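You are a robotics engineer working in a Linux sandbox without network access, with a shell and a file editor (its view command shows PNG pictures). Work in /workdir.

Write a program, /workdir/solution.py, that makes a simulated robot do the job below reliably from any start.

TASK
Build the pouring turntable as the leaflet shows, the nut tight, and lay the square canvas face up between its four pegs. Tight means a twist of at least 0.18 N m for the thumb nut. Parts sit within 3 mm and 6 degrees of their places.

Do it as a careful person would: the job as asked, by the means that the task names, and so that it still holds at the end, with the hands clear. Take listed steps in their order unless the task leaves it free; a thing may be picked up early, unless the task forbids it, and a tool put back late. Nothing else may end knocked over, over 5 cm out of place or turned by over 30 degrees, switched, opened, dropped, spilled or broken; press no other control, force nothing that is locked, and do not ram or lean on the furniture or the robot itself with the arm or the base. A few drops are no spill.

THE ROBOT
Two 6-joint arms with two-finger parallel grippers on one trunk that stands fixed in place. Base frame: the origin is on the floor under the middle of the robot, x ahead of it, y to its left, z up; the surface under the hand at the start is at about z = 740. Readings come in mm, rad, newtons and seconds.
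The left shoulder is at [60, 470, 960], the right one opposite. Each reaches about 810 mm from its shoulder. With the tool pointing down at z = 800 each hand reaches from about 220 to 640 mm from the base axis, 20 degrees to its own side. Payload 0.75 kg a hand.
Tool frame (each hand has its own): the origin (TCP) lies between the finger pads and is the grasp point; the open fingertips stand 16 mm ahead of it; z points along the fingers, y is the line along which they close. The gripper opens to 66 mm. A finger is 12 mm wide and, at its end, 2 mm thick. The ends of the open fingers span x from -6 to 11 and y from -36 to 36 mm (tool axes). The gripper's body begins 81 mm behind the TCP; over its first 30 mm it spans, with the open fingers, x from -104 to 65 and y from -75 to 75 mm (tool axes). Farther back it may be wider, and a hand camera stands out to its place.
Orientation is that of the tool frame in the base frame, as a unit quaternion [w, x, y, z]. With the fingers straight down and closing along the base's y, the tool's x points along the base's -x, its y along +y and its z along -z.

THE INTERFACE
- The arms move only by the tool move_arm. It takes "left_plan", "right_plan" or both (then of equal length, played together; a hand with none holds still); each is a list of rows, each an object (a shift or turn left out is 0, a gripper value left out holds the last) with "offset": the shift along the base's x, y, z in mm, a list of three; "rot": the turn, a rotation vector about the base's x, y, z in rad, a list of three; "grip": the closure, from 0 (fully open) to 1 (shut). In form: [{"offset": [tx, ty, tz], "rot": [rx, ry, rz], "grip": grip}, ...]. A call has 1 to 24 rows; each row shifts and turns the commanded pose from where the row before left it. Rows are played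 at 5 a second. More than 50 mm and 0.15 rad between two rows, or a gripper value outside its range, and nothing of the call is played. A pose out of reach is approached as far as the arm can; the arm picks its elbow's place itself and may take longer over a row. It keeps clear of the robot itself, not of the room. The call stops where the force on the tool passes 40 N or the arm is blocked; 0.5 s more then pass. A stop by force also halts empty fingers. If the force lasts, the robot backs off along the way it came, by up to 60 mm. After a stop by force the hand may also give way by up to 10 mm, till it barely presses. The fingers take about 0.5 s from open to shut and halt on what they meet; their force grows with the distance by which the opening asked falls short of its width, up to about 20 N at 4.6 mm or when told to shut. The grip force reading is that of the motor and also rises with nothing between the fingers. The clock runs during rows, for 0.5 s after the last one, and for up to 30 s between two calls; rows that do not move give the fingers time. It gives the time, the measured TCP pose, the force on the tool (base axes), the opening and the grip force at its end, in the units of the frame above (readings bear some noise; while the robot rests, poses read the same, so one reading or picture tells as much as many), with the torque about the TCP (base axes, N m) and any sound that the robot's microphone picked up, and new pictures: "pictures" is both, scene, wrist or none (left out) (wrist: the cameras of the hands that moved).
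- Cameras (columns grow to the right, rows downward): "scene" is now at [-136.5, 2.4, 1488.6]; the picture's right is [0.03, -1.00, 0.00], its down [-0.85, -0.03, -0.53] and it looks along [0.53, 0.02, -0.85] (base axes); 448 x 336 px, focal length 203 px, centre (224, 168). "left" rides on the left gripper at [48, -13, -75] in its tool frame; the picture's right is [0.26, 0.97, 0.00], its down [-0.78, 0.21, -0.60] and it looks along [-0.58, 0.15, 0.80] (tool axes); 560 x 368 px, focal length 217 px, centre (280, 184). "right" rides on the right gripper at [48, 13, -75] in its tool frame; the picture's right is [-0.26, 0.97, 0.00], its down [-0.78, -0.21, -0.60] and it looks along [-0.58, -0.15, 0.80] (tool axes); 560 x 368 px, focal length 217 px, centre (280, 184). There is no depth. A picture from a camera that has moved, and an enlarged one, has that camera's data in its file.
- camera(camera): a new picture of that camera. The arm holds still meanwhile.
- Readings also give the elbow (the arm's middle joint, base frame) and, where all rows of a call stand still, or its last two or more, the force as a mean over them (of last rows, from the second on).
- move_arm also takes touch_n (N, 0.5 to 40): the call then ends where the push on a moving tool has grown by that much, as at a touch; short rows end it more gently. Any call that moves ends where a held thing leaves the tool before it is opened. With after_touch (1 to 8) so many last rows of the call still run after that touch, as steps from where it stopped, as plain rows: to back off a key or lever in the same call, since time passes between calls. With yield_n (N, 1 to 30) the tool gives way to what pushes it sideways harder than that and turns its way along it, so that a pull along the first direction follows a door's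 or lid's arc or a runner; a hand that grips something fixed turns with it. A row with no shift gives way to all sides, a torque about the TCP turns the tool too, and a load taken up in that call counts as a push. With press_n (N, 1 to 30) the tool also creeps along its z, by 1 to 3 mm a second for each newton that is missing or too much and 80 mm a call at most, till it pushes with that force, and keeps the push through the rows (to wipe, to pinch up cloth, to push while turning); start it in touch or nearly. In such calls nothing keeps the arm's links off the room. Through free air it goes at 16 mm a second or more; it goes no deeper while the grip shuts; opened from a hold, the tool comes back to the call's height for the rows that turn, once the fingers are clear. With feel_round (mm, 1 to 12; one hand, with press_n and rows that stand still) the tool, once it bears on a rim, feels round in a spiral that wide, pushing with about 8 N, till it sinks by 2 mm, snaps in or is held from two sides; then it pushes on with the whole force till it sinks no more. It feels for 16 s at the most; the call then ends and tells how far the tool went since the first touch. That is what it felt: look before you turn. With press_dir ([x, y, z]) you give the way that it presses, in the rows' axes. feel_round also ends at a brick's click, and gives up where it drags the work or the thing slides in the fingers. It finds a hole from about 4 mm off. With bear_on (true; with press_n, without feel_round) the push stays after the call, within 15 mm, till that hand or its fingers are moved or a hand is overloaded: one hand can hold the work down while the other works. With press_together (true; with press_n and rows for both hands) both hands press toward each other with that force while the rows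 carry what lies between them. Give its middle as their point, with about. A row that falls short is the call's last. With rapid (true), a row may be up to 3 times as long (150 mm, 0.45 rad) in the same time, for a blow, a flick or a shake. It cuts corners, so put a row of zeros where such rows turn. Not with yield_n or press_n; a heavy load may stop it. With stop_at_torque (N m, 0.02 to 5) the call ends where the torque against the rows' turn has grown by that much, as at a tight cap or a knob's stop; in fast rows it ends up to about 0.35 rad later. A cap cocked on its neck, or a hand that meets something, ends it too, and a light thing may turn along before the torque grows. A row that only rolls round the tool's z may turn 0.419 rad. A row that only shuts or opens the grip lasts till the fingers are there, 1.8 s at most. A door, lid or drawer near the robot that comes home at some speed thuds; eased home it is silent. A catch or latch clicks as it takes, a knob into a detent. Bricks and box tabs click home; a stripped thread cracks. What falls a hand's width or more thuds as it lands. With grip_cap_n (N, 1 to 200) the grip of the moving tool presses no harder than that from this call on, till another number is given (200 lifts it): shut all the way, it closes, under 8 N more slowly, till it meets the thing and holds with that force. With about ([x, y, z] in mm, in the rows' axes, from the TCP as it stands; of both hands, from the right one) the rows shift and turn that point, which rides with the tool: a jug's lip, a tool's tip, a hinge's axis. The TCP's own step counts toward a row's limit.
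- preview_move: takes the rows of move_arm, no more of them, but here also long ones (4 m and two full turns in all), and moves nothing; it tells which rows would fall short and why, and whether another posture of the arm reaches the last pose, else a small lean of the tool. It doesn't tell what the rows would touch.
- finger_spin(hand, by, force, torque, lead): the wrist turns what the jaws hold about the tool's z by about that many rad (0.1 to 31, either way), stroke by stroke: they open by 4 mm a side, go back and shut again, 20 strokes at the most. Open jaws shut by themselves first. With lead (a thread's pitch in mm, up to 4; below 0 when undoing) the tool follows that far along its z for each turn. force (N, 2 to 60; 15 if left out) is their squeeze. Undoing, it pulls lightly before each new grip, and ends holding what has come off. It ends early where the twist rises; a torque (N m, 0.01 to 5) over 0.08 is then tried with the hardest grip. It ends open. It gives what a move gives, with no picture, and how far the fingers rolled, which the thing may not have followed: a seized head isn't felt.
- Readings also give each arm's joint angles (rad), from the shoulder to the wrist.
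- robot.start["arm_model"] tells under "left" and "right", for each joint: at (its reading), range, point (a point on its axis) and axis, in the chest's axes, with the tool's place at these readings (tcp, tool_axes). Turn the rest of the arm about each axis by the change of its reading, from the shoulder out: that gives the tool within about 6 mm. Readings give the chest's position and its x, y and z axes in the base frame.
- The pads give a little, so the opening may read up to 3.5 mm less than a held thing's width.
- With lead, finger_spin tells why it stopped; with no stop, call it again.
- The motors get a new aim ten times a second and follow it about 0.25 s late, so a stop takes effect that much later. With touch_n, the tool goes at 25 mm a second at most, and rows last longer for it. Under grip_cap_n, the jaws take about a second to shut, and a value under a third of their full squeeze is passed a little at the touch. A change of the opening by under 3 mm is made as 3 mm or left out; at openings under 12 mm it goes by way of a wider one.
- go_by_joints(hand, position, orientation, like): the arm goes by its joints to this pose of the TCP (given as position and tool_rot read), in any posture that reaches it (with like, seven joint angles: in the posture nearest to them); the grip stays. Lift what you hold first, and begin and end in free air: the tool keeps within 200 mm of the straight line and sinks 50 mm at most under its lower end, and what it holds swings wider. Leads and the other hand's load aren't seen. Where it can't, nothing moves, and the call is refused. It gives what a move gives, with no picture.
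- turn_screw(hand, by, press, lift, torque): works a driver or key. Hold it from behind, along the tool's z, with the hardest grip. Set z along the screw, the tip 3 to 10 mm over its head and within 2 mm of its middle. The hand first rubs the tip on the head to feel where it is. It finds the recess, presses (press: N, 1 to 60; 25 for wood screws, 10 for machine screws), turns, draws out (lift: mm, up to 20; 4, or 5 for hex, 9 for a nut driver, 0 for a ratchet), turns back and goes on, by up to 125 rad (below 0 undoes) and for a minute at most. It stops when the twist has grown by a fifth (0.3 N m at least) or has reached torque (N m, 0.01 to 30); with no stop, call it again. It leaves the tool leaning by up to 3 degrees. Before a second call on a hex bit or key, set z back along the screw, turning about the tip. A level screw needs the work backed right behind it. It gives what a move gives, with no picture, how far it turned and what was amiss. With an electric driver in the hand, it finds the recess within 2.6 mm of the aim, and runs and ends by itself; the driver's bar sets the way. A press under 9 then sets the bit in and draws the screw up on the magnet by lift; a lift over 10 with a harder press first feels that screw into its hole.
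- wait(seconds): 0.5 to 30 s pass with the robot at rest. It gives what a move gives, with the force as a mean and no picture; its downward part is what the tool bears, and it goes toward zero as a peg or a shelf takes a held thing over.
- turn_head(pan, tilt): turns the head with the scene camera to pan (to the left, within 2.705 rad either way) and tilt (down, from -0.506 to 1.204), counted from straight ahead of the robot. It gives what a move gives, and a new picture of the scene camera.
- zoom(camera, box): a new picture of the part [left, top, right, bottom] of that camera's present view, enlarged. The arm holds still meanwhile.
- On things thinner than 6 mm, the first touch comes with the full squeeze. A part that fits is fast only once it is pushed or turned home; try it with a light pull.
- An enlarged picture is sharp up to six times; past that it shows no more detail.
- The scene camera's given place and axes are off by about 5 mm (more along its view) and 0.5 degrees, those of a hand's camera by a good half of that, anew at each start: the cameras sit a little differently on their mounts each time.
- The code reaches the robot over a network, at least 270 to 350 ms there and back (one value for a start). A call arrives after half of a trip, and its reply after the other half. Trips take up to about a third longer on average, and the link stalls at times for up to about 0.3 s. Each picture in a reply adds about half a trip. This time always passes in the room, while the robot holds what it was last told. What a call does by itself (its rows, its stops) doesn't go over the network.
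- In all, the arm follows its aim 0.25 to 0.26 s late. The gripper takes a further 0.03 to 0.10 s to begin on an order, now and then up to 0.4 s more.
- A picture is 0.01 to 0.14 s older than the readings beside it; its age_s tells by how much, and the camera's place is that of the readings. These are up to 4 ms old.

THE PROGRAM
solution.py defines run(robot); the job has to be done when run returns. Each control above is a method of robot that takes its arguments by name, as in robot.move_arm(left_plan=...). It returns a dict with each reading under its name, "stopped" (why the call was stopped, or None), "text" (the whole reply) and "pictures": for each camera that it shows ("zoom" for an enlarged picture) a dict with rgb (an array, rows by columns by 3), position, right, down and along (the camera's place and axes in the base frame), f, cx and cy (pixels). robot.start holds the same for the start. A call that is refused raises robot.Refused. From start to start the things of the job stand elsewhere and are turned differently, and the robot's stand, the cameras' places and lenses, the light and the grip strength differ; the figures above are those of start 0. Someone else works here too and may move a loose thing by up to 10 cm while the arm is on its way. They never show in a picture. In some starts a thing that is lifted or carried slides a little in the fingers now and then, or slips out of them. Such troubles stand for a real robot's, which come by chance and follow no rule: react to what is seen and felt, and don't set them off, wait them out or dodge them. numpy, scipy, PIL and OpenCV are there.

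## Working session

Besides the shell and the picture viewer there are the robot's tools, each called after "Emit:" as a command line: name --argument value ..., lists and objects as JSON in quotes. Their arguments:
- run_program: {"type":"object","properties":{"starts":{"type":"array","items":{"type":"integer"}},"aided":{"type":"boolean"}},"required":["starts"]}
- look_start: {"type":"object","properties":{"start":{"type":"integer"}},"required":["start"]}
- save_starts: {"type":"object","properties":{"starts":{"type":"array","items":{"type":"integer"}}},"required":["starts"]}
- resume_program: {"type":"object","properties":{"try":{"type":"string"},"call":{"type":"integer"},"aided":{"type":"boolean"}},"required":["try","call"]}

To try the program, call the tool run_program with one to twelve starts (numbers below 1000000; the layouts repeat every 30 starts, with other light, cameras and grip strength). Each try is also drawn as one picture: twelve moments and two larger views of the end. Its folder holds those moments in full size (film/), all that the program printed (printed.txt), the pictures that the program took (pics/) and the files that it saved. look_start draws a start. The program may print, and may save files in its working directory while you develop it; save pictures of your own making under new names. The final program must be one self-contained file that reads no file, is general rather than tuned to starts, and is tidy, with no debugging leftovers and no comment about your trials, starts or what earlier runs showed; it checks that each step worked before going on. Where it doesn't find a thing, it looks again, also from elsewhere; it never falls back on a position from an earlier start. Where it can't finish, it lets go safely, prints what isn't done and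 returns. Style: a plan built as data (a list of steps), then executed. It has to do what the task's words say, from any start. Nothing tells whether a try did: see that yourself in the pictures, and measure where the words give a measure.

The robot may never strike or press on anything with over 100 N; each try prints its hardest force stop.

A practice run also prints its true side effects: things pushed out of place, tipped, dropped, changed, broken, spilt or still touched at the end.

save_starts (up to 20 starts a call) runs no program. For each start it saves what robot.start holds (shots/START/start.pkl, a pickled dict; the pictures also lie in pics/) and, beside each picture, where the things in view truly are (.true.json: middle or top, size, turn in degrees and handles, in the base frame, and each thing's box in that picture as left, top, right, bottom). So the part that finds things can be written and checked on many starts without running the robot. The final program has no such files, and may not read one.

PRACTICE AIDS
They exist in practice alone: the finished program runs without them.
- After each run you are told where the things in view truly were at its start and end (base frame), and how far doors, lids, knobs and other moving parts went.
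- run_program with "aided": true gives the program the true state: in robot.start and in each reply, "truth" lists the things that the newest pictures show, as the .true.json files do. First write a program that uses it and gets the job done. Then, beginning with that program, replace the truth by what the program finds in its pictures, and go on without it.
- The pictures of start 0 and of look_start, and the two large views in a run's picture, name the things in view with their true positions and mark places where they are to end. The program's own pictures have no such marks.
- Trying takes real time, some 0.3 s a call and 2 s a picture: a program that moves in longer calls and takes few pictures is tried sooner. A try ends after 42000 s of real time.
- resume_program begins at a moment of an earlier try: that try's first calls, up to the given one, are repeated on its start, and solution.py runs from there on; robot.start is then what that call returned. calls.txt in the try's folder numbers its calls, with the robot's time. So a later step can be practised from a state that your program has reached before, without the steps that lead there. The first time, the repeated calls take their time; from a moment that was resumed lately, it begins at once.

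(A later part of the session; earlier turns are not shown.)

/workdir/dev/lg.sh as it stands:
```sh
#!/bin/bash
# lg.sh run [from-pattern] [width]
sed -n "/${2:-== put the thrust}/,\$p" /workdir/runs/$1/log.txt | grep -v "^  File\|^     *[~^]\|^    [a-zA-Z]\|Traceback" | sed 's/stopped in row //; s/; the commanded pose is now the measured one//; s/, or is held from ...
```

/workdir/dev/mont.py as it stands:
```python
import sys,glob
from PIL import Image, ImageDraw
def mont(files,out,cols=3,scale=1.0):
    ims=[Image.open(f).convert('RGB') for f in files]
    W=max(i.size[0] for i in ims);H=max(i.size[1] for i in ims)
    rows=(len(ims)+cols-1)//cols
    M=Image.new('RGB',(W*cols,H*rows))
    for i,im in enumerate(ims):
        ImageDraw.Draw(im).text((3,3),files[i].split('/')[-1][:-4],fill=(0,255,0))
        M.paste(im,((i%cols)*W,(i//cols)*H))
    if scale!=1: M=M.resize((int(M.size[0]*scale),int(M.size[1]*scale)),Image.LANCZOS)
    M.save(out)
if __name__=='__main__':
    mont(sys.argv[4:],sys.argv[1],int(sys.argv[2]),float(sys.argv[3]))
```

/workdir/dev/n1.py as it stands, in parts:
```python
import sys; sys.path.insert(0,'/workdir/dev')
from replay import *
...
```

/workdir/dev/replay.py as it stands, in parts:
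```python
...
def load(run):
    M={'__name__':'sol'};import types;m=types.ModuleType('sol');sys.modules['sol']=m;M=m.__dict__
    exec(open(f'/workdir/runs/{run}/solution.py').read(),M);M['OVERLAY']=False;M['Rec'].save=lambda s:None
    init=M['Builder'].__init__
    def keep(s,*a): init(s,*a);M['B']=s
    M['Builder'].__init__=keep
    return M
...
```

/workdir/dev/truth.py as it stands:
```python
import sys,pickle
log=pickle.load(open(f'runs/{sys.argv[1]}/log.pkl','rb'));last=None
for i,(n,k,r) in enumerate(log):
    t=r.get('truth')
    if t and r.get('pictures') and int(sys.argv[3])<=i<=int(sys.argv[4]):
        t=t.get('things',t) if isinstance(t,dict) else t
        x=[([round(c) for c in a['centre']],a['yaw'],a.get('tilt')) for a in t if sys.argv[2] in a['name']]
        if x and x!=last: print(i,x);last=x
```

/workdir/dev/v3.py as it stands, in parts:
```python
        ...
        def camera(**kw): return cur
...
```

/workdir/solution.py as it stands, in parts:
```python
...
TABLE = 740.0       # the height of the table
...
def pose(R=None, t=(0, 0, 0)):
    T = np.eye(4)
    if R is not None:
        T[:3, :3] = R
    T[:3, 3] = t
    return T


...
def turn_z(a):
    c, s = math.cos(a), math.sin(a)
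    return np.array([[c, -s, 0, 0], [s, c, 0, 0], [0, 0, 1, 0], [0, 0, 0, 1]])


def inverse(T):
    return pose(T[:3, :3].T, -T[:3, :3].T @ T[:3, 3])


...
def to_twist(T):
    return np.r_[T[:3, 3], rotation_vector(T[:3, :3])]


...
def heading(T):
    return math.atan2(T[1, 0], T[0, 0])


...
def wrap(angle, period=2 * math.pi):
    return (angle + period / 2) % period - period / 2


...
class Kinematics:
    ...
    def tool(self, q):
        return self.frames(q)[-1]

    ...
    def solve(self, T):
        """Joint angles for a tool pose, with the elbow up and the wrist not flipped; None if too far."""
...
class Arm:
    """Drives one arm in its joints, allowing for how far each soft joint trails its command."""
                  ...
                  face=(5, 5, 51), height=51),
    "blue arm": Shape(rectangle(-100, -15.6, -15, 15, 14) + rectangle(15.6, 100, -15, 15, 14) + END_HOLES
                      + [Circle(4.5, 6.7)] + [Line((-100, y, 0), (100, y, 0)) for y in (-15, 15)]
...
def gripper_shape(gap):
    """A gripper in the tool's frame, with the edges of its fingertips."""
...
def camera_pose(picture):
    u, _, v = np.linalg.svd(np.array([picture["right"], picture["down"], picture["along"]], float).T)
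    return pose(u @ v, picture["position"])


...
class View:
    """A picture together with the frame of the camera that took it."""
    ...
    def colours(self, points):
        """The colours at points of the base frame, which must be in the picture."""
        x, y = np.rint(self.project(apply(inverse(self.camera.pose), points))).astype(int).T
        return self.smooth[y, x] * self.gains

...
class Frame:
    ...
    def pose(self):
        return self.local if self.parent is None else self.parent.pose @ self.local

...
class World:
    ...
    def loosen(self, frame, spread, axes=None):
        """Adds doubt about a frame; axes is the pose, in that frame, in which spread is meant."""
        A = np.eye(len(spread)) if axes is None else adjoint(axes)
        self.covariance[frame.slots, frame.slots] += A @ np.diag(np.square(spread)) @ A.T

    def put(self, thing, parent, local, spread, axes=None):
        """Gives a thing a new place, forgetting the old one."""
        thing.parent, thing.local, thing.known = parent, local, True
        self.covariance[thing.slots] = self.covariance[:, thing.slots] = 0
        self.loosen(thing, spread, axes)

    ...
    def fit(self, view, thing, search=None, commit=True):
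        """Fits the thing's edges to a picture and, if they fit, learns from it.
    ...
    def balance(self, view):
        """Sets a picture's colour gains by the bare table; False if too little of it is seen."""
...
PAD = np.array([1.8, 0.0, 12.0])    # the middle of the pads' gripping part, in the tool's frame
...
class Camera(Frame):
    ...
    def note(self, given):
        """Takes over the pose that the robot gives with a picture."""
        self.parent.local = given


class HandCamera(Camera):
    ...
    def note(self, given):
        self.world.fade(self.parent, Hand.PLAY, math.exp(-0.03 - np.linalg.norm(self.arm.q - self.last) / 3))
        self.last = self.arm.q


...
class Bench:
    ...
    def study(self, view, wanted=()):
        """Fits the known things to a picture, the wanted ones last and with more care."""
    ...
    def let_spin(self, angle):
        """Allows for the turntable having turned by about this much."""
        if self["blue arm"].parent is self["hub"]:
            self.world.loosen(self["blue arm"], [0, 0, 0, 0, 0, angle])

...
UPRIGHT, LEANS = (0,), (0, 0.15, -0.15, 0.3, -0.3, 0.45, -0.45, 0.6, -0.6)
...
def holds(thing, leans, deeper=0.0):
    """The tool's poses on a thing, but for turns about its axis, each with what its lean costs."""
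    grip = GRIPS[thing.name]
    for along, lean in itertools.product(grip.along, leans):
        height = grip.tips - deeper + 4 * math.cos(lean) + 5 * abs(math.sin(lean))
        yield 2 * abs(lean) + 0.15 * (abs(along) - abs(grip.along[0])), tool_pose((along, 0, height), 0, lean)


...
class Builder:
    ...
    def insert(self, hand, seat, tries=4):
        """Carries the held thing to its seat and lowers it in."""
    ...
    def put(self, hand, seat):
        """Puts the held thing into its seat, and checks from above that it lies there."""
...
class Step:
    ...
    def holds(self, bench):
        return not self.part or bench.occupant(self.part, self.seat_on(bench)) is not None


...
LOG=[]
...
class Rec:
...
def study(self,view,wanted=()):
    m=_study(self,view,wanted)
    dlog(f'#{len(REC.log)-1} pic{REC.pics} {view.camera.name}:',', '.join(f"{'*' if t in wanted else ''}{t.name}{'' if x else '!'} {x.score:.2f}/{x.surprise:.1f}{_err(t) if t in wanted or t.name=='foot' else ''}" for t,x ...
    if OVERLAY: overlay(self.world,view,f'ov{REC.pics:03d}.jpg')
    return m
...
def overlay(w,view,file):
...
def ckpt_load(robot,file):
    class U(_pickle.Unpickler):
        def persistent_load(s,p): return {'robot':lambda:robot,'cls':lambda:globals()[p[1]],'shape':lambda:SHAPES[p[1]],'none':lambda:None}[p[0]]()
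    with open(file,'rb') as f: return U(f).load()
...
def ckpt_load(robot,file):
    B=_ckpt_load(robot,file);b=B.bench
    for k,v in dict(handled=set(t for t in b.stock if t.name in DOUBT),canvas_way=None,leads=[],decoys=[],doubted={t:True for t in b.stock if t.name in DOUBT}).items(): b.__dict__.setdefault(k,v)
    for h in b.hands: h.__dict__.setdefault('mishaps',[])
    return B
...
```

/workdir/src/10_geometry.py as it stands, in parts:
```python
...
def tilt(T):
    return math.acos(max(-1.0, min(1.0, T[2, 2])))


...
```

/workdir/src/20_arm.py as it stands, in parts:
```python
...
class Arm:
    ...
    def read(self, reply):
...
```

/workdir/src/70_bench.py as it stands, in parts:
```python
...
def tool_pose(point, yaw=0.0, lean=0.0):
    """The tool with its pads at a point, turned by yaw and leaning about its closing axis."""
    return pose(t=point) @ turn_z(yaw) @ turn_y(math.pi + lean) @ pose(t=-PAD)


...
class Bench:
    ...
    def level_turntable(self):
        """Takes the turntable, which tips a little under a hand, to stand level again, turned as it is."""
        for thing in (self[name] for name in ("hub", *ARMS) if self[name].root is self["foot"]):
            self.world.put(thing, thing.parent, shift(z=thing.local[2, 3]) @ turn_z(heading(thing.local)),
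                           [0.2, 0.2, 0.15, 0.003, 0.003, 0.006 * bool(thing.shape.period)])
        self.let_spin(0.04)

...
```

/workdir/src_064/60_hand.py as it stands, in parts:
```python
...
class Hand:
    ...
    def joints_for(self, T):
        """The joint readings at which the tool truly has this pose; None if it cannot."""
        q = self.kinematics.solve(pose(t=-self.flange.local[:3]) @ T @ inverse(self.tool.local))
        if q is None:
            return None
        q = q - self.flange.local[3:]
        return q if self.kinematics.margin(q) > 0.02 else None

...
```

```bash
cd /workdir && ls runs/066_start23/film; python3 - <<'E'
import pickle,numpy as np
log=pickle.load(open('runs/066_start23/log.pkl','rb'))
for i in (33,35,36,38,44):
    r=log[i][2];print(i,r['clock'],r['left_position'],r['left_tool_rot'],r['left_joint angles'],r['left_elbow'])
E
python3 dev/mont.py /tmp/m.png 2 1 runs/066_start23/ov013.jpg runs/066_start23/ov014.jpg runs/065_start23/film/02_107s.png runs/066_start23/film/02*.png
```

```text
00_0s.png
01_55s.png
02_118s.png
03_172s.png
04_237s.png
05_335s.png
06_513s.png
07_702s.png
08_864s.png
09_1013s.png
10_1199s.png
11_1308s.png
33 105.4 [521.0, 391.6, 801.7] [0.165, 0.693, -0.686, 0.146] [-0.016, 0.644, 0.0, 1.581, 0.527, 1.019, 1.26] [288.1, 474.0, 1164.0]
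35 107.2 [521.1, 392.4, 790.5] [0.169, 0.695, -0.685, 0.141] [-0.016, 0.674, 0.0, 1.567, 0.527, 1.016, 1.258] [293.9, 474.1, 1157.0]
36 108.5 [525.0, 395.9, 772.9] [0.166, 0.693, -0.686, 0.148] [-0.026, 0.714, 0.0, 1.564, 0.552, 0.977, 1.213] [301.0, 476.0, 1148.0]
38 110.6 [522.0, 393.2, 765.8] [-0.171, -0.687, 0.691, -0.145] [-0.021, 0.731, 0.0, 1.56, 0.552, 0.979, 1.201] [304.9, 475.1, 1143.9]
44 116.4 [521.3, 393.1, 756.2] [-0.167, -0.687, 0.694, -0.137] [-0.016, 0.75, 0.0, 1.557, 0.539, 0.963, 1.204] [308.1, 474.1, 1138.9]
```

View /tmp/m.png

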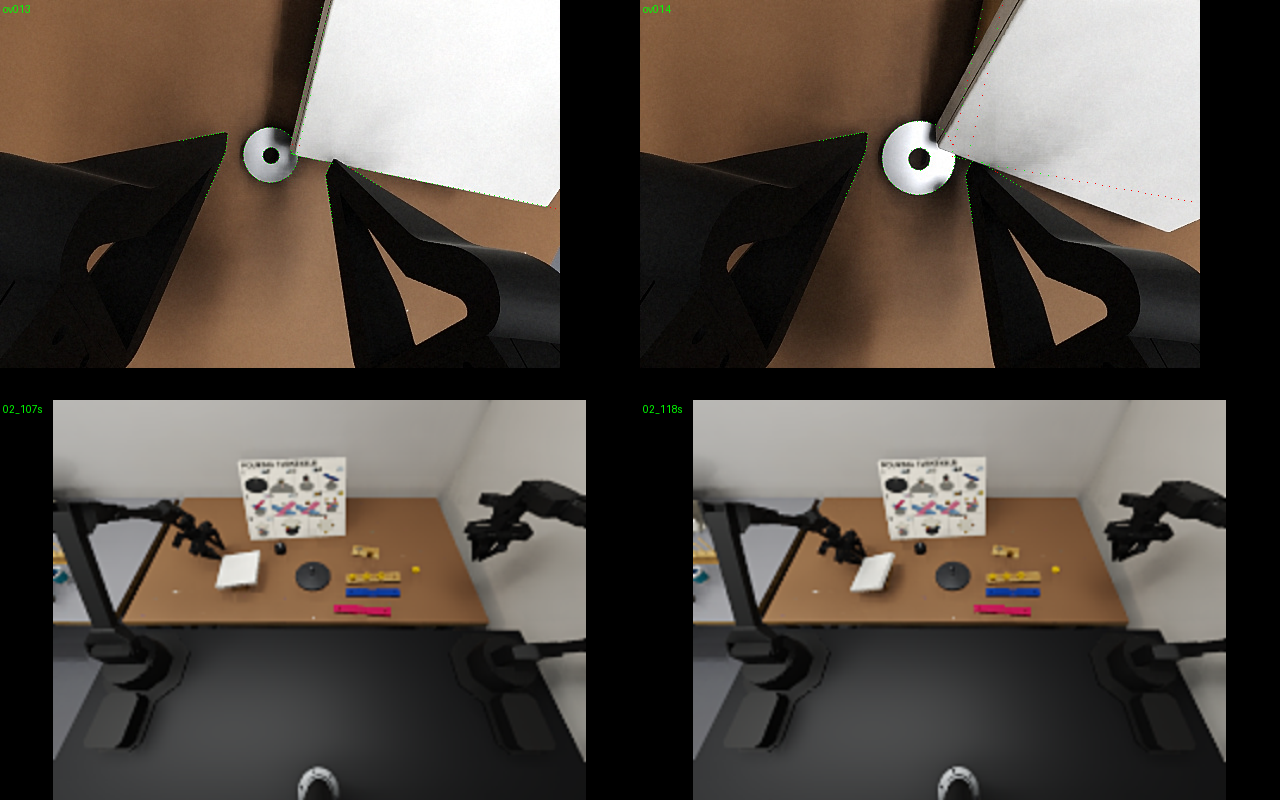

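```bash
cd /workdir && P=runs/065_start20/pics; ls $P | grep png | sed -n '48,76p' | tr '\n' ' '; python3 dev/mont.py /tmp/m.png 3 0.8 $P/353_right.png $P/359_zoom.png $P/360_right.png $P/402_zoom.png $P/403_right.png $P/382_zoom.png
```

```text
232_right.png 242_zoom.png 246_zoom.png 259_right.png 266_right.png 267_zoom.png 270_right.png 271_zoom.png 275_right.png 280_right.png 289_zoom.png 295_zoom.png 303_right.png 304_zoom.png 311_scene.png 312_zoom.png 313_zoom.png 314_zoom.png 317_zoom.png 318_right.png 337_scene.png 338_zoom.png 339_zoom.png 340_zoom.png 343_right.png 344_zoom.png 347_right.png 353_right.png 359_zoom.png 
```

View /tmp/m.png

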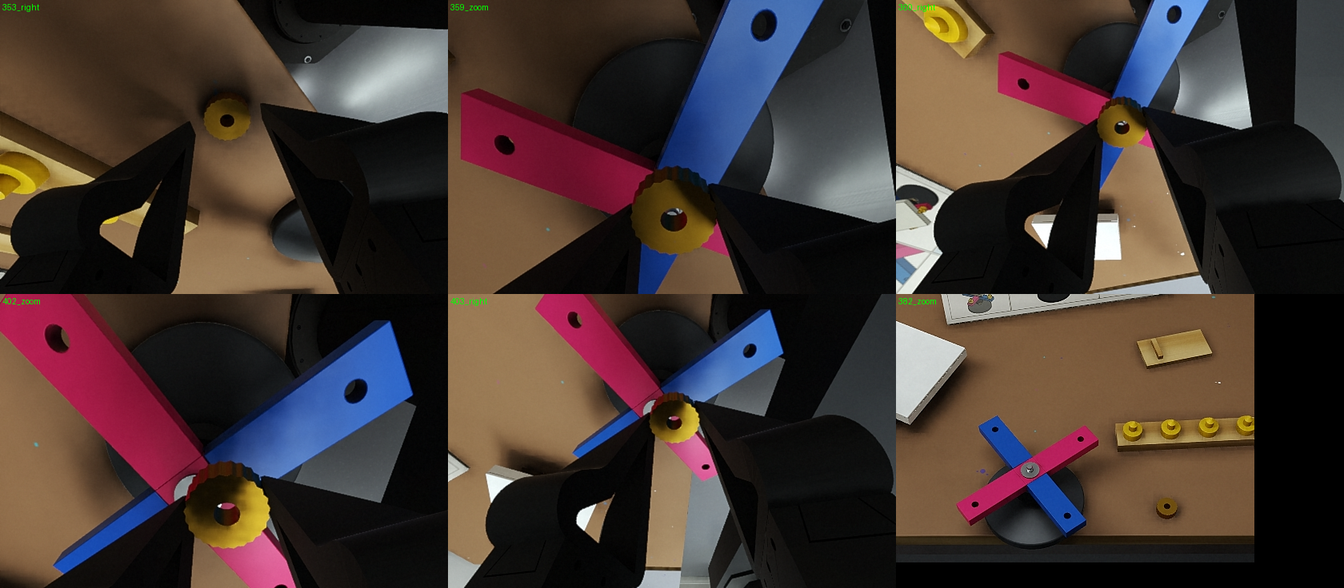

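```bash
cd /workdir && P=runs/065_start20/pics; python3 dev/mont.py /tmp/m.png 3 0.8 $P/266_right.png $P/289_zoom.png $P/295_zoom.png $P/303_right.png $P/304_zoom.png $P/318_right.png; cat $P/303_right.json; sed -n '270,300p' runs/065_start20/calls.txt | tr '\n' ';'; cat dev/replay.py | head -40
```

```text
{"position": [256.2, -24.3, 894.5], "right": [-0.8681, 0.464, -0.1762], "down": [0.3149, 0.7893, 0.5271], "along": [0.3838, 0.4021, -0.8313], "f": 217.4, "cx": 280.0, "cy": 184.0, "age_s": 0.045}270 435.3 s move_arm;271 436.4 s move_arm;272 439.0 s move_arm;273 444.5 s move_arm;274 445.8 s turn_head;275 446.3 s zoom;276 446.9 s zoom;277 447.4 s zoom;278 455.4 s move_arm;279 457.6 s move_arm;280 458.0 s zoom;281 458.9 s camera;282 460.4 s move_arm;283 461.4 s move_arm;284 463.9 s move_arm;285 469.6 s move_arm;286 471.6 s move_arm;287 472.7 s move_arm;288 473.7 s move_arm;289 474.8 s move_arm;290 475.9 s move_arm;291 476.9 s move_arm;292 477.9 s move_arm;293 479.0 s move_arm;294 480.1 s move_arm;295 481.1 s move_arm;296 482.6 s move_arm;297 484.8 s move_arm;298 489.7 s move_arm;299 491.1 s turn_head;300 491.6 s zoom;"""exact replay: M=load(run) gives the module dict of that run's solution; play(M,run,upto) runs it till call upto."""
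import sys,pickle,glob,os,numpy as np
from PIL import Image
class Stop(BaseException): pass
class Replay:
    class Refused(Exception): pass
    def __init__(s,run,upto=10**9):
        s.dir=os.path.abspath(f'/workdir/runs/{run}');s.log=pickle.load(open(s.dir+'/log.pkl','rb'));s.i=0;s.upto=upto;s.start=s.log[0][2]
    def pic(s,i):
        k=sum(len(r.get('pictures') or ()) for _,_,r in s.log[1:i])
        f=sorted((f for f in glob.glob(f'{s.dir}/pics/*.png') if '/000_' not in f),key=lambda f:int(f.split('/')[-1].split('_')[0]))
        return np.array(Image.open(f[k]).convert('RGB'))
    def __getattr__(s,name):
        def f(**kw):
            s.i+=1
            if s.i>s.upto or s.i>=len(s.log): raise Stop
            n,k,r=s.log[s.i];assert n==name,(s.i,n,name)
            r=dict(r);r['pictures']={c:dict(p,rgb=s.pic(s.i)) for c,p in r.get('pictures',{}).items()}
            return r
        return f
def load(run):
    M={'__name__':'sol'};import types;m=types.ModuleType('sol');sys.modules['sol']=m;M=m.__dict__
    exec(open(f'/workdir/runs/{run}/solution.py').read(),M);M['OVERLAY']=False;M['Rec'].save=lambda s:None
    init=M['Builder'].__init__
    def keep(s,*a): init(s,*a);M['B']=s
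    M['Builder'].__init__=keep
    return M
def play(M,run,upto=10**9):
    try: M['run'](Replay(run,upto))
    except Stop: pass
    return M['B']
```

View /tmp/m.png

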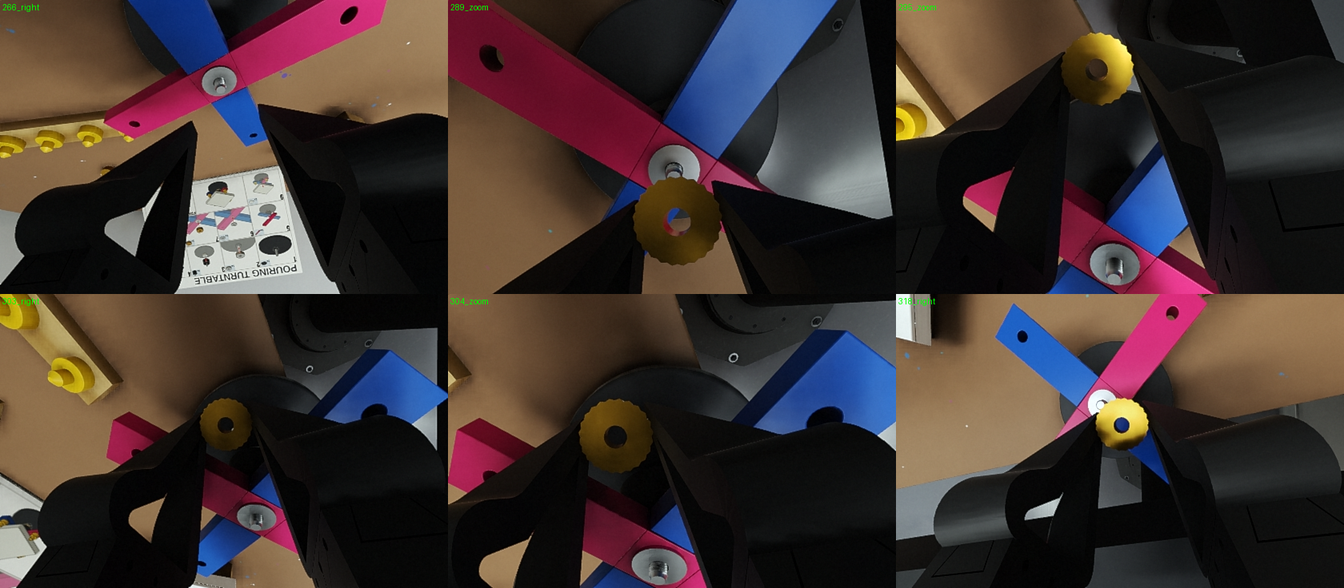

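```bash
cd /workdir && ls runs/066_start20/*.pkl | tr '\n' ' '; cat > /tmp/emu.py <<'E'
import sys,json,pickle,glob,numpy as np
sys.path.insert(0,'/workdir/dev');sys.path.insert(0,'/workdir')
from PIL import Image
import solution as S
from solution import *
class R: 
    start=pickle.load(open('/workdir/runs/066_start20/log.pkl','rb'))[0][2];Refused=Exception
S.Rec(R);S.OVERLAY=False
f,=glob.glob('/workdir/runs/066_start20/state_*_7.pkl')[:1]
B=S.ckpt_load(R,sorted(glob.glob('/workdir/runs/066_start20/state_*_7.pkl'))[0]);b=B.bench;w=b.world;h=b.right
foot=b['foot'];foot.local[:2,3]=(300,60);w.loosen(foot,[1,1,0,0,0,0])
arm=b['blue arm'];arm.local=arm.local@turn_z(wrap(math.radians(36.5)-heading(arm.pose),math.pi));b.let_spin(0.02)
mount=inverse(h.kinematics.tool(Arm(R,'right').q))@camera_pose(R.start['pictures']['right'])
def view(n):
    f,=glob.glob(f'/workdir/runs/065_start20/pics/{n}_*.png');p=json.load(open(f[:-3]+'json'));p['rgb']=np.array(Image.open(f).convert('RGB'))
    h.arm.q=h.kinematics.solve(camera_pose(p)@inverse(mount));h.camera.note(None);v=View(p,h.camera)
    if w.balance(v): h.camera.gains=v.gains
    v.gains=h.camera.gains;w.fit(v,h.gripper);return v
def st(n,*wanted):
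    v=view(n);b.study(v,wanted);print(n,S.LOG[-1],'foot',foot.pose[:3,3],'hub',b['hub'].pose[:3,3],'cam',to_twist(inverse(mount)@h.camera.local),'fl',h.flange.local);S.overlay(w,v,f'/tmp/e{n}.jpg')
h.gripper.shape=gripper_shape(66)
st(266,foot,b['hub']);st(267,foot,b['hub'])
nut=b['nut'];(_,hold),=holds(nut,UPRIGHT);h.held=nut;h.gripper.shape=gripper_shape(24)
w.put(nut,h.tool,inverse(hold),[0.8,0.25,0.6,0.01,0.03,0.01],hold@pose(t=PAD))
for n in (289,295,303,304): st(n,foot,b['hub'],nut)
E
python3 /tmp/emu.py 2>&1 | cut -c1-330
```

```text
runs/066_start20/log.pkl runs/066_start20/state_0_0.pkl runs/066_start20/state_105_3.pkl runs/066_start20/state_127_4.pkl runs/066_start20/state_162_5.pkl runs/066_start20/state_214_6.pkl runs/066_start20/state_24_1.pkl runs/066_start20/state_250_7.pkl runs/066_start20/state_294_7.pkl runs/066_start20/state_314_8.pkl runs/066_start20/state_519_9.pkl runs/066_start20/state_556_10.pkl runs/066_start20/state_594_11.pkl runs/066_start20/state_62_2.pkl runs/066_start20/state_632_12.pkl runs/066_start20/state_668_13.pkl 266 #0 pic0 right: pink arm! 0.12/1.3, blue arm! 0.11/1.0, canvas! 0.26/0.8, washer! 0.13/0.5, peg! 0.38/0.6, *foot! 0.14/0.7, *hub! 0.10/1.0 foot [299.98  60.02 740.43] hub [299.97  59.74 781.16] cam [-2.06 -0.55 -2.4   0.   -0.    0.  ] fl [ 3.58 -1.57 -1.72 -0.01 -0.01  0.    0.02  0.02 -0.01]
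267 #0 pic0 right: pink arm! 0.03/0.0, blue arm! 0.02/0.4, washer! 0.11/0.8, stud! 0.13/0.8, *foot! 0.00/0.0, *hub! 0.13/0.5 foot [300.11  59.04 740.42] hub [300.09  58.71 781.16] cam [-2.05 -0.55 -2.4   0.   -0.    0.  ] fl [ 3.68 -1.59 -1.7  -0.01 -0.    0.    0.02  0.02 -0.01]
289 #0 pic0 right: pink arm! 0.04/0.8, blue arm! 0.11/0.5, *foot! 0.09/0.6, *hub! 0.00/0.0, *nut 0.65/3.3 foot [300.12  59.04 740.43] hub [300.11  58.7  781.16] cam [-2.07 -0.5  -2.39  0.   -0.    0.  ] fl [ 3.67 -1.59 -1.71 -0.01 -0.    0.    0.02  0.02 -0.01]
295 #0 pic0 right: pink arm! 0.30/0.5, blue arm! 0.20/1.9, *foot! 0.00/0.0, *hub! 0.09/1.1, *nut 0.66/0.8 foot [300.14  59.08 740.43] hub [300.12  58.74 781.17] cam [-2.07 -0.47 -2.4   0.   -0.    0.  ] fl [ 3.63 -1.62 -1.71 -0.01 -0.    0.    0.02  0.02 -0.01]
303 #0 pic0 right: *foot 0.34/2.4, *hub 0.45/0.6, *nut 0.72/0.5 foot [300.3   58.41 740.42] hub [300.34  58.57 781.17] cam [-2.1  -0.49 -2.4   0.   -0.    0.  ] fl [ 3.74 -1.73 -1.76 -0.01 -0.    0.    0.02  0.02 -0.01]
304 #0 pic0 right: pink arm! 0.23/0.5, *foot 0.51/0.5, *hub 0.50/1.7, *nut 0.72/0.5 foot [299.18  56.35 741.04] hub [299.31  56.64 781.79] cam [-2.1  -0.48 -2.4   0.   -0.    0.  ] fl [ 3.73 -1.7  -1.73 -0.01 -0.    0.    0.02  0.02 -0.01]
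```

```bash
cd /workdir && cat > /tmp/edge.py <<'E'
import sys,json,glob,re,numpy as np
sys.path.insert(0,'/workdir')
from PIL import Image
from solution import *
seen={}
for d in sorted(glob.glob('runs/0[4-6]*_start*'),reverse=True):
    s=int(d.split('start')[1]);fs=[f for f in sorted(glob.glob(d+'/pics/00[1-9]_scene.png'))]
    if s%30 in seen or not fs: continue
    f=fs[0];p=json.load(open(f[:-3]+'json'));p['rgb']=np.array(Image.open(f).convert('RGB'))
    class C: pose=camera_pose(p)
    v=View(p,C);xs=np.arange(100,900,2.);out=[]
    for y in (-450,-300,-150,0,150,300,450):
        c=v.colours(np.c_[xs,0*xs+y,0*xs+TABLE]);t=(c[:,0]>1.2*c[:,2]+8)
        k=np.convolve(t,np.ones(5),'same')>=3;out.append(int(xs[k][0]) if k.any() else -1)
    seen[s%30]=(s,out)
for k in sorted(seen): print(k,seen[k])
E
python3 /tmp/edge.py
```

```text
0 (90, [230, 226, 230, 230, 226, 286, 226])
1 (91, [204, 204, 200, 200, 200, 200, 196])
2 (92, [242, 236, 236, 242, 240, 240, 240])
3 (63, [220, 220, 220, 216, 216, 216, 210])
4 (64, [214, 220, 214, 218, 218, 218, 218])
5 (65, [220, 220, 220, 220, 246, 220, 216])
6 (66, [206, 206, 210, 210, 256, 212, 216])
7 (67, [226, 226, 230, 230, 230, 230, 226])
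8 (68, [214, 216, 210, 210, 206, 206, 200])
9 (69, [202, 202, 206, 200, 206, 206, 200])
10 (70, [236, 236, 236, 236, 236, 236, 236])
11 (71, [230, 230, 230, 230, 230, 234, 234])
12 (72, [232, 226, 226, 232, 232, 230, 230])
13 (73, [218, 218, 218, 222, 222, 222, 222])
14 (74, [220, 214, 214, 214, 232, 208, 208])
15 (75, [236, 236, 236, 240, 240, 240, 244])
16 (76, [214, 214, 214, 218, 218, 218, 218])
17 (77, [218, 214, 214, 214, 214, 210, 210])
18 (78, [216, 216, 216, 216, 214, 214, 214])
19 (79, [226, 226, 230, 230, 230, 230, 230])
20 (20, [246, 246, 246, 246, 246, 246, 246])
21 (21, [222, 222, 222, 222, 218, 222, 218])
22 (22, [214, 214, 214, 214, 214, 220, 214])
23 (23, [232, 238, 238, 236, 236, 236, 240])
24 (24, [244, 244, 240, 244, 244, 244, 248])
25 (25, [236, 232, 236, 232, 232, 232, 232])
26 (26, [248, 248, 242, 242, 242, 242, 238])
27 (27, [226, 226, 226, 226, 226, 226, 226])
28 (28, [210, 210, 210, 216, 214, 214, 214])
29 (29, [228, 222, 222, 222, 222, 404, 222])
```

```bash
cd /workdir && for n in 242_zoom 246_zoom 259_right 266_right 289_zoom 295_zoom 303_right 318_right 360_right 403_right; do echo $n $(cut -c1-150 runs/065_start20/pics/$n.json); done; python3 dev/mont.py /tmp/m.png 3 0.8 /tmp/e266.jpg /tmp/e289.jpg /tmp/e295.jpg /tmp/e303.jpg runs/065_start20/film/07_351s.png runs/065_start20/film/08_470s.png
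```

```text
242_zoom {"position": [200.5, 37.4, 923.7], "right": [-0.0512, 0.9876, 0.1485], "down": [0.4709, -0.1072, 0.8757], "along": [0.8808, 0.1148, -0.4595], "f": 397
246_zoom {"position": [205.8, 36.3, 908.3], "right": [-0.0405, 0.989, 0.1421], "down": [0.4984, -0.1033, 0.8607], "along": [0.866, 0.1057, -0.4888], "f": 392.1
259_right {"position": [205.6, 37.9, 892.9], "right": [-0.0374, 0.989, 0.1432], "down": [0.4968, -0.106, 0.8613], "along": [0.867, 0.1034, -0.4874], "f": 217.4,
266_right {"position": [205.6, 37.0, 926.1], "right": [-0.0319, 0.9887, 0.1467], "down": [0.496, -0.1119, 0.8611], "along": [0.8677, 0.1002, -0.4868], "f": 217.
289_zoom {"position": [259.0, 1.8, 955.8], "right": [-0.8666, 0.499, -0.0038], "down": [0.3927, 0.6867, 0.6118], "along": [0.3078, 0.5288, -0.7911], "f": 367.9
295_zoom {"position": [230.5, -45.9, 918.1], "right": [-0.8633, 0.4907, -0.1181], "down": [0.4568, 0.8591, 0.2307], "along": [0.2147, 0.1452, -0.9658], "f": 29
303_right {"position": [256.2, -24.3, 894.5], "right": [-0.8681, 0.464, -0.1762], "down": [0.3149, 0.7893, 0.5271], "along": [0.3838, 0.4021, -0.8313], "f": 217
318_right {"position": [288.3, 35.2, 965.8], "right": [-0.2197, -0.9671, -0.1282], "down": [-0.9602, 0.191, 0.2039], "along": [-0.1727, 0.1679, -0.9705], "f": 2
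360_right {"position": [258.9, 5.3, 957.8], "right": [-0.8685, 0.495, -0.0252], "down": [0.3785, 0.6952, 0.6111], "along": [0.32, 0.5212, -0.7911], "f": 217.4,
403_right {"position": [281.0, -3.7, 955.4], "right": [-0.9994, -0.0086, -0.0335], "down": [-0.0274, 0.7899, 0.6126], "along": [0.0212, 0.6131, -0.7897], "f": 2
```

View /tmp/m.png

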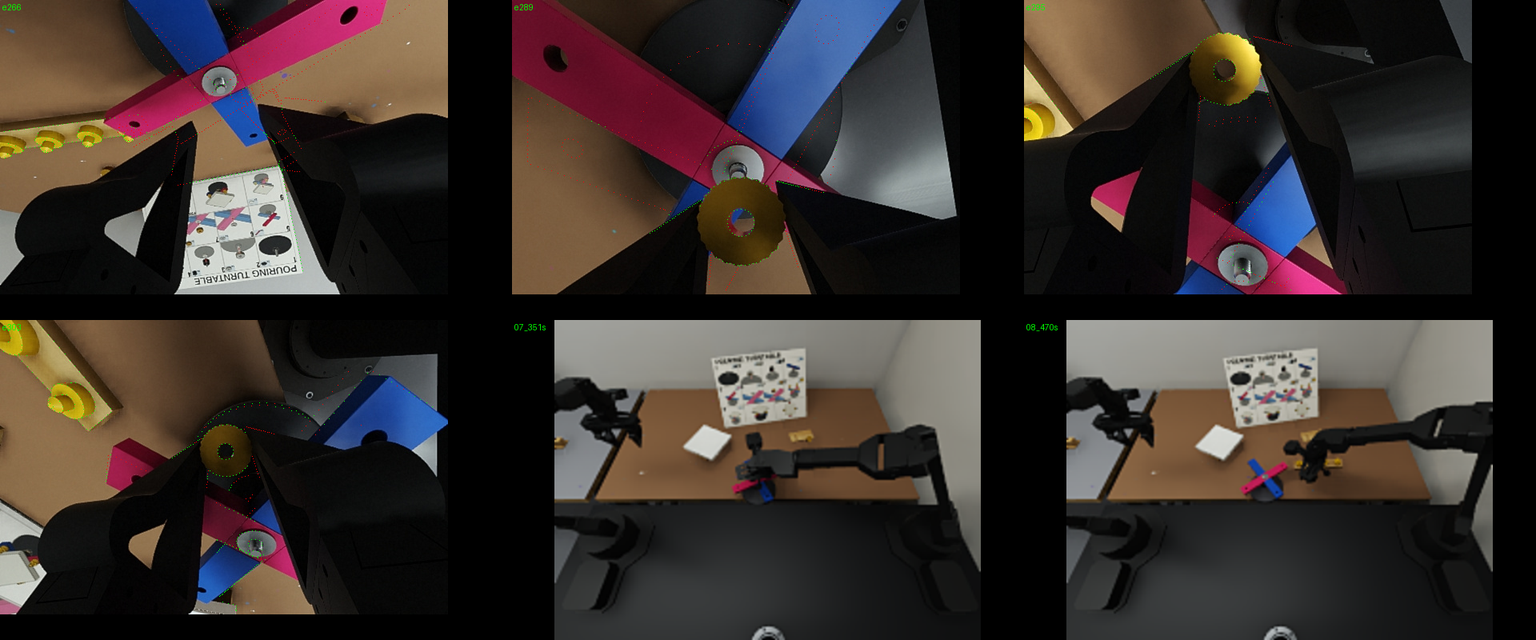

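```bash
cd /workdir && grep -n "discover nut" runs/066_start20/log.txt | head -3; dev/lg.sh 066_start20 "== set the thumb" 260 | head -24; python3 dev/truth.py 066_start20 "thumb nut" 0 300; python3 dev/truth.py 066_start20 "spindle foot" 120 300;  python3 dev/truth.py 066_start20 "blue cross" 160 300; sed -n '246,272p' runs/065_start20/calls.txt | tr '\n' ';'
```

```text
32:  discover nut [ 560. -191.  740.] (0.4,-0.3,-5.5) (0, 0):0.49
132:  discover nut [ 559. -194.  740.] (-1.4,-2.9,-5.3) (0, 0):0.51
== set the thumb nut on the stud nut
#253 pic53 right: 
  merit 0.51 tilt 0
  discover nut [ 559. -194.  740.] (-1.4,-2.9,-5.3) (0, 0):0.51
move nut right 12.93 lean 0.0
#257 pic55 right: *nut 0.57/1.5(-1.1,-3.1,-5.2)
#261 pic56 right: *nut 0.48/1.4(-1.1,-3.1,-5.0)
   left [0.58 0.37 2.62]
#269 pic57 right: *foot 0.61/0.8(0.3,-0.8,0.4), *hub 0.41/0.6(0.5,-0.9,0.6), *nut 0.64/3.0(1.1,-1.2,0.5)
#277 pic58 right: *foot 0.38/0.7(0.3,-0.8,0.4), *hub! 0.00/0.0(0.5,-1.0,0.6), *nut 0.70/0.7(0.3,-0.3,-0.3)
   lower 1
#286 pic59 right: *foot 0.69/0.4(0.3,-0.9,0.4), *hub 0.59/0.5(0.5,-1.0,0.6), *nut 0.63/0.4(-0.0,-1.6,-0.0)
   miss [ -20.97 -121.6   -28.96]
!! TROUBLE the nut does not go into its place
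== recover
#294 pic63 scene: foot 0.61/0.9(0.5,-0.9,0.4)
#294 pic63 scene: foot 0.59/1.1(0.6,-1.0,0.4)
#294 pic63 scene: 
== set the thumb nut on the stud nut
#297 pic64 right: *foot 0.61/1.9(0.7,-1.0,0.4), *hub! 0.00/0.0(0.5,-1.3,0.6), *nut 0.75/0.4(1.0,-0.3,0.4)
#299 pic65 right: *foot 0.62/1.0(0.7,-1.0,0.4), *hub! 0.00/0.0(0.6,-1.3,0.6), *nut 0.77/0.5(0.8,-0.9,-0.0)
   lower 2 | 3.2 e0.3 F2 | 1.0 e0.3 F3 | 0.2 e0.4 F5 | 0.2 e0.7 F7
#307 pic66 right: *foot 0.73/0.4(0.7,-1.0,0.4), *hub! 0.00/0.0(0.6,-1.3,-0.4), *nut 0.86/0.5(1.0,-1.1,-0.1)
   miss [0.43 0.29 0.3 ]
0 [([560, -191, 751], 17.0, 28)]
269 [([284, 40, 871], 78.0, 27)]
277 [([200, -149, 821], 76.0, 4)]
286 [([264, -85, 807], 84.0, 30)]
291 [([336, -448, 983], 4.0, 28)]
297 [([281, 40, 871], -162.0, 3)]
299 [([285, 36, 852], -162.0, 2)]
127 [([286, 38, 771], 93.0, 0)]
161 [([286, 38, 816], 116.0, 0)]
197 [([286, 38, 816], 115.0, 0)]
209 [([286, 37, 816], 116.0, 0)]
246 398.9 s move_arm;247 400.1 s move_arm;248 401.1 s move_arm;249 402.2 s move_arm;250 403.2 s move_arm;251 404.7 s move_arm;252 406.6 s move_arm;253 410.7 s move_arm;254 411.0 s zoom;255 414.4 s move_arm;256 417.1 s move_arm;257 419.6 s move_arm;258 423.2 s move_arm;259 423.6 s zoom;260 425.1 s move_arm;261 426.1 s move_arm;262 427.2 s move_arm;263 428.2 s move_arm;264 429.3 s move_arm;265 430.3 s move_arm;266 431.4 s move_arm;267 431.7 s camera;268 432.5 s zoom;269 434.0 s move_arm;270 435.3 s move_arm;271 436.4 s move_arm;272 439.0 s move_arm;
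```

```bash
cd /workdir && python3 - <<'E'
s=open('/tmp/emu.py').read()
s=s.replace("foot.local[:2,3]=(300,60);w.loosen(foot,[1,1,0,0,0,0])","w.loosen(foot,[2,2,0,0,0,0])").replace("arm.local=arm.local@turn_z(wrap(math.radians(36.5)-heading(arm.pose),math.pi));b.let_spin(0.02)","arm.local=arm.local@turn_z(-math.pi/2);b.let_spin(0.05)")
s=s.replace(",'cam',to_twist(inverse(mount)@h.camera.local),'fl',h.flange.local",",'yaw %.1f'%math.degrees(heading(arm.pose)),'tilt %.3f'%tilt(arm.pose)")
s+='''
def scene(n):
    f,=glob.glob(f'/workdir/runs/065_start20/pics/{n}_*.png');p=json.load(open(f[:-3]+'json'));p['rgb']=np.array(Image.open(f).convert('RGB'))
    b.scene.note(camera_pose(p));v=View(p,b.scene)
    if w.balance(v): b.scene.gains=v.gains
    v.gains=b.scene.gains;return v
def survey(n):
    b.level_turntable();b.park=lambda h:None;h.arm.q=h.joints_for(tool_pose((330,-450,970)))
    it=iter([n+1,n+2,n+3]);b.scene.shoot=lambda part:scene(next(it))
    p=json.load(open(f'/workdir/runs/065_start20/pics/{n}_scene.json'))
    b.robot=type('X',(),{'turn_head':staticmethod(lambda **k:{'pictures':{'scene':p}})})
    k=len(S.LOG);b.survey();print('\\n'.join(S.LOG[k:]));print('foot',foot.pose[:3,3],'hub',b['hub'].pose[:3,3],'yaw %.1f'%math.degrees(heading(arm.pose)))
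survey(311)
for n in (317,318): st(n,foot,b['hub'],nut)
survey(337)
for n in (359,360): st(n,foot,b['hub'],nut)
'''
open('/tmp/emu2.py','w').write(s)
E
python3 /tmp/emu2.py 2>&1 | cut -c1-260
```

```text
266 #0 pic0 right: pink arm 0.81/3.1, canvas! 0.24/0.7, washer 0.76/3.4, *foot! 0.00/0.0, *hub 0.40/0.8 foot [290.09  39.07 740.44] hub [290.3   38.8  781.16] yaw -153.2 tilt 0.009
267 #0 pic0 right: washer 0.81/4.3, *foot! 0.00/0.0, *hub 0.62/2.0 foot [289.84  38.89 740.44] hub [290.21  38.62 781.15] yaw -153.4 tilt 0.007
289 #0 pic0 right: *foot 0.55/0.4, *hub! 0.00/0.0, *nut 0.64/3.3 foot [288.29  38.47 740.51] hub [288.74  38.1  781.22] yaw -153.4 tilt 0.008
295 #0 pic0 right: *foot! 0.00/0.0, *hub 0.40/1.1, *nut 0.66/0.8 foot [288.86  39.02 740.75] hub [289.47  38.91 781.48] yaw -153.4 tilt 0.010
303 #0 pic0 right: pink arm! 0.13/2.2, blue arm! 0.15/0.4, washer! 0.14/0.3, *foot! 0.03/0.2, *hub! 0.00/0.0, *nut 0.76/0.5 foot [288.7   38.99 740.73] hub [289.29  38.86 781.45] yaw -153.4 tilt 0.010
304 #0 pic0 right: pink arm! 0.09/2.6, blue arm! 0.18/2.8, washer! 0.08/0.7, *foot! 0.01/0.4, *hub! 0.00/0.0, *nut 0.76/0.4 foot [288.7   38.99 740.73] hub [289.3   38.86 781.45] yaw -153.4 tilt 0.010
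#0 pic0 scene: pink arm 0.37/3.2, blue arm! 0.32/3.6, foot! 0.31/2.5
#0 pic0 scene: pink arm! 0.25/2.8, blue arm 0.37/4.0, foot 0.38/3.6
#0 pic0 scene: 
foot [289.69  40.4  740.7 ] hub [289.77  40.49 781.43] yaw -149.0
317 #0 pic0 right: pink arm! 0.04/1.5, blue arm! 0.06/2.2, *foot! 0.06/1.0, *hub! 0.00/0.0, *nut 0.76/0.4 foot [289.69  40.4  740.7 ] hub [289.77  40.49 781.43] yaw -149.0 tilt 0.003
318 #0 pic0 right: pink arm! 0.11/1.4, blue arm! 0.07/1.9, *foot! 0.11/1.0, *hub! 0.00/0.0, *nut 0.83/0.4 foot [289.6   40.42 740.71] hub [289.68  40.51 781.44] yaw -149.0 tilt 0.003
#0 pic0 scene: pink arm 0.39/3.0, blue arm 0.61/4.0, foot 0.39/2.6
#0 pic0 scene: pink arm 0.42/4.1, blue arm 0.65/3.5, foot 0.38/3.0
#0 pic0 scene: 
foot [290.3   41.92 740.67] hub [290.41  42.06 781.41] yaw -145.3
359 #0 pic0 right: pink arm! 0.04/0.6, blue arm! 0.06/2.7, washer! 0.18/2.6, stud! 0.25/1.6, *foot! 0.06/0.8, *hub! 0.22/1.1, *nut! 0.29/0.8 foot [290.31  41.92 740.67] hub [290.41  42.06 781.41] yaw -145.3 tilt 0.005
360 #0 pic0 right: pink arm! 0.10/0.8, blue arm! 0.24/3.9, washer! 0.17/0.7, *foot! 0.07/0.3, *hub! 0.30/1.0, *nut 0.59/2.3 foot [290.32  41.92 740.67] hub [290.42  42.06 781.41] yaw -145.3 tilt 0.005
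```

```bash
cd /workdir && python3 - <<'E'
import glob,re,numpy as np
rows=[]
for f in glob.glob('runs/0[4-6]*/log.txt'):
    L=open(f).read().split('\n');g={}
    for l in L:
        m=re.match(r'#(\d+) pic\d+ scene:.*?foot(!?) ([\d.]+)/([\d.]+)\((.*?)\)',l)
        if m: g.setdefault(int(m[1]),[]).append((float(m[3])*(not m[2]),np.linalg.norm(eval(m[5])[:2])))
    for k,v in g.items(): rows.append((max(v)[0],max(v)[1],f.split('/')[1],k))
rows.sort();print(len(rows));print([(a,round(b),c,d) for a,b,c,d in rows[:22]]);print(np.percentile([r[0] for r in rows],[10,25,50,75]))
m=[]
for f in glob.glob('runs/0[56]*/log.txt'):
    t=open(f).read().split('== put')[0]
    m+=[(float(a),n,f.split('/')[1]) for a,n in re.findall(r'merit ([\d.]+) tilt \d+\n  discover ([a-z ]+) ',t) if n.strip() in('nut','washer','bearing','blue arm','pink arm','canvas','peg','hub')]
m.sort();print(len(m),m[:25],np.percentile([a for a,*_ in m],[5,10,25]))
E
```

```text
160
[(0.45, 6, '048_start19', 229), (0.46, 6, '048_start19', 246), (0.46, 6, '048_start19', 278), (0.47, 6, '048_start19', 213), (0.48, 6, '048_start19', 262), (0.51, 2, '048_start36', 815), (0.52, 1, '051_start42', 333), (0.53, 1, '051_start42', 234), (0.57, 4, '053_start40', 335), (0.61, 1, '066_start20', 294), (0.61, 5, '055_start32', 580), (0.62, 2, '046_start12', 268), (0.62, 2, '046_start12', 255), (0.62, 2, '046_start12', 262), (0.63, 0, '066_start23', 643), (0.63, 1, '066_start23', 663), (0.63, 2, '046_start12', 280), (0.63, 2, '046_start12', 274), (0.63, 3, '048_start36', 519), (0.64, 1, '066_start23', 727), (0.64, 1, '066_start23', 683), (0.64, 1, '066_start23', 703)]
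[0.63 0.66 0.68 0.72]
571 [(0.42, 'washer', '057_start73'), (0.44, 'bearing', '056_start64'), (0.44, 'bearing', '057_start73'), (0.44, 'washer', '056_start64'), (0.45, 'pink arm', '057_start64'), (0.46, 'pink arm', '056_start64'), (0.47, 'pink arm', '051_start43'), (0.49, 'nut', '066_start20'), (0.5, 'bearing', '056_start73'), (0.52, 'hub', '051_start35'), (0.53, 'pink arm', '057_start74'), (0.54, 'pink arm', '056_start68'), (0.55, 'hub', '057_start74'), (0.56, 'hub', '055_start44'), (0.56, 'pink arm', '055_start44'), (0.57, 'hub', '056_start65'), (0.57, 'hub', '057_start65'), (0.58, 'peg', '051_start40'), (0.58, 'pink arm', '057_start68'), (0.59, 'peg', '055_start16'), (0.59, 'peg', '055_start33'), (0.59, 'peg', '055_start44'), (0.59, 'pink arm', '057_start65'), (0.6, 'bearing', '051_start43'), (0.6, 'nut', '055_start39')] [0.62 0.69 0.72]
```

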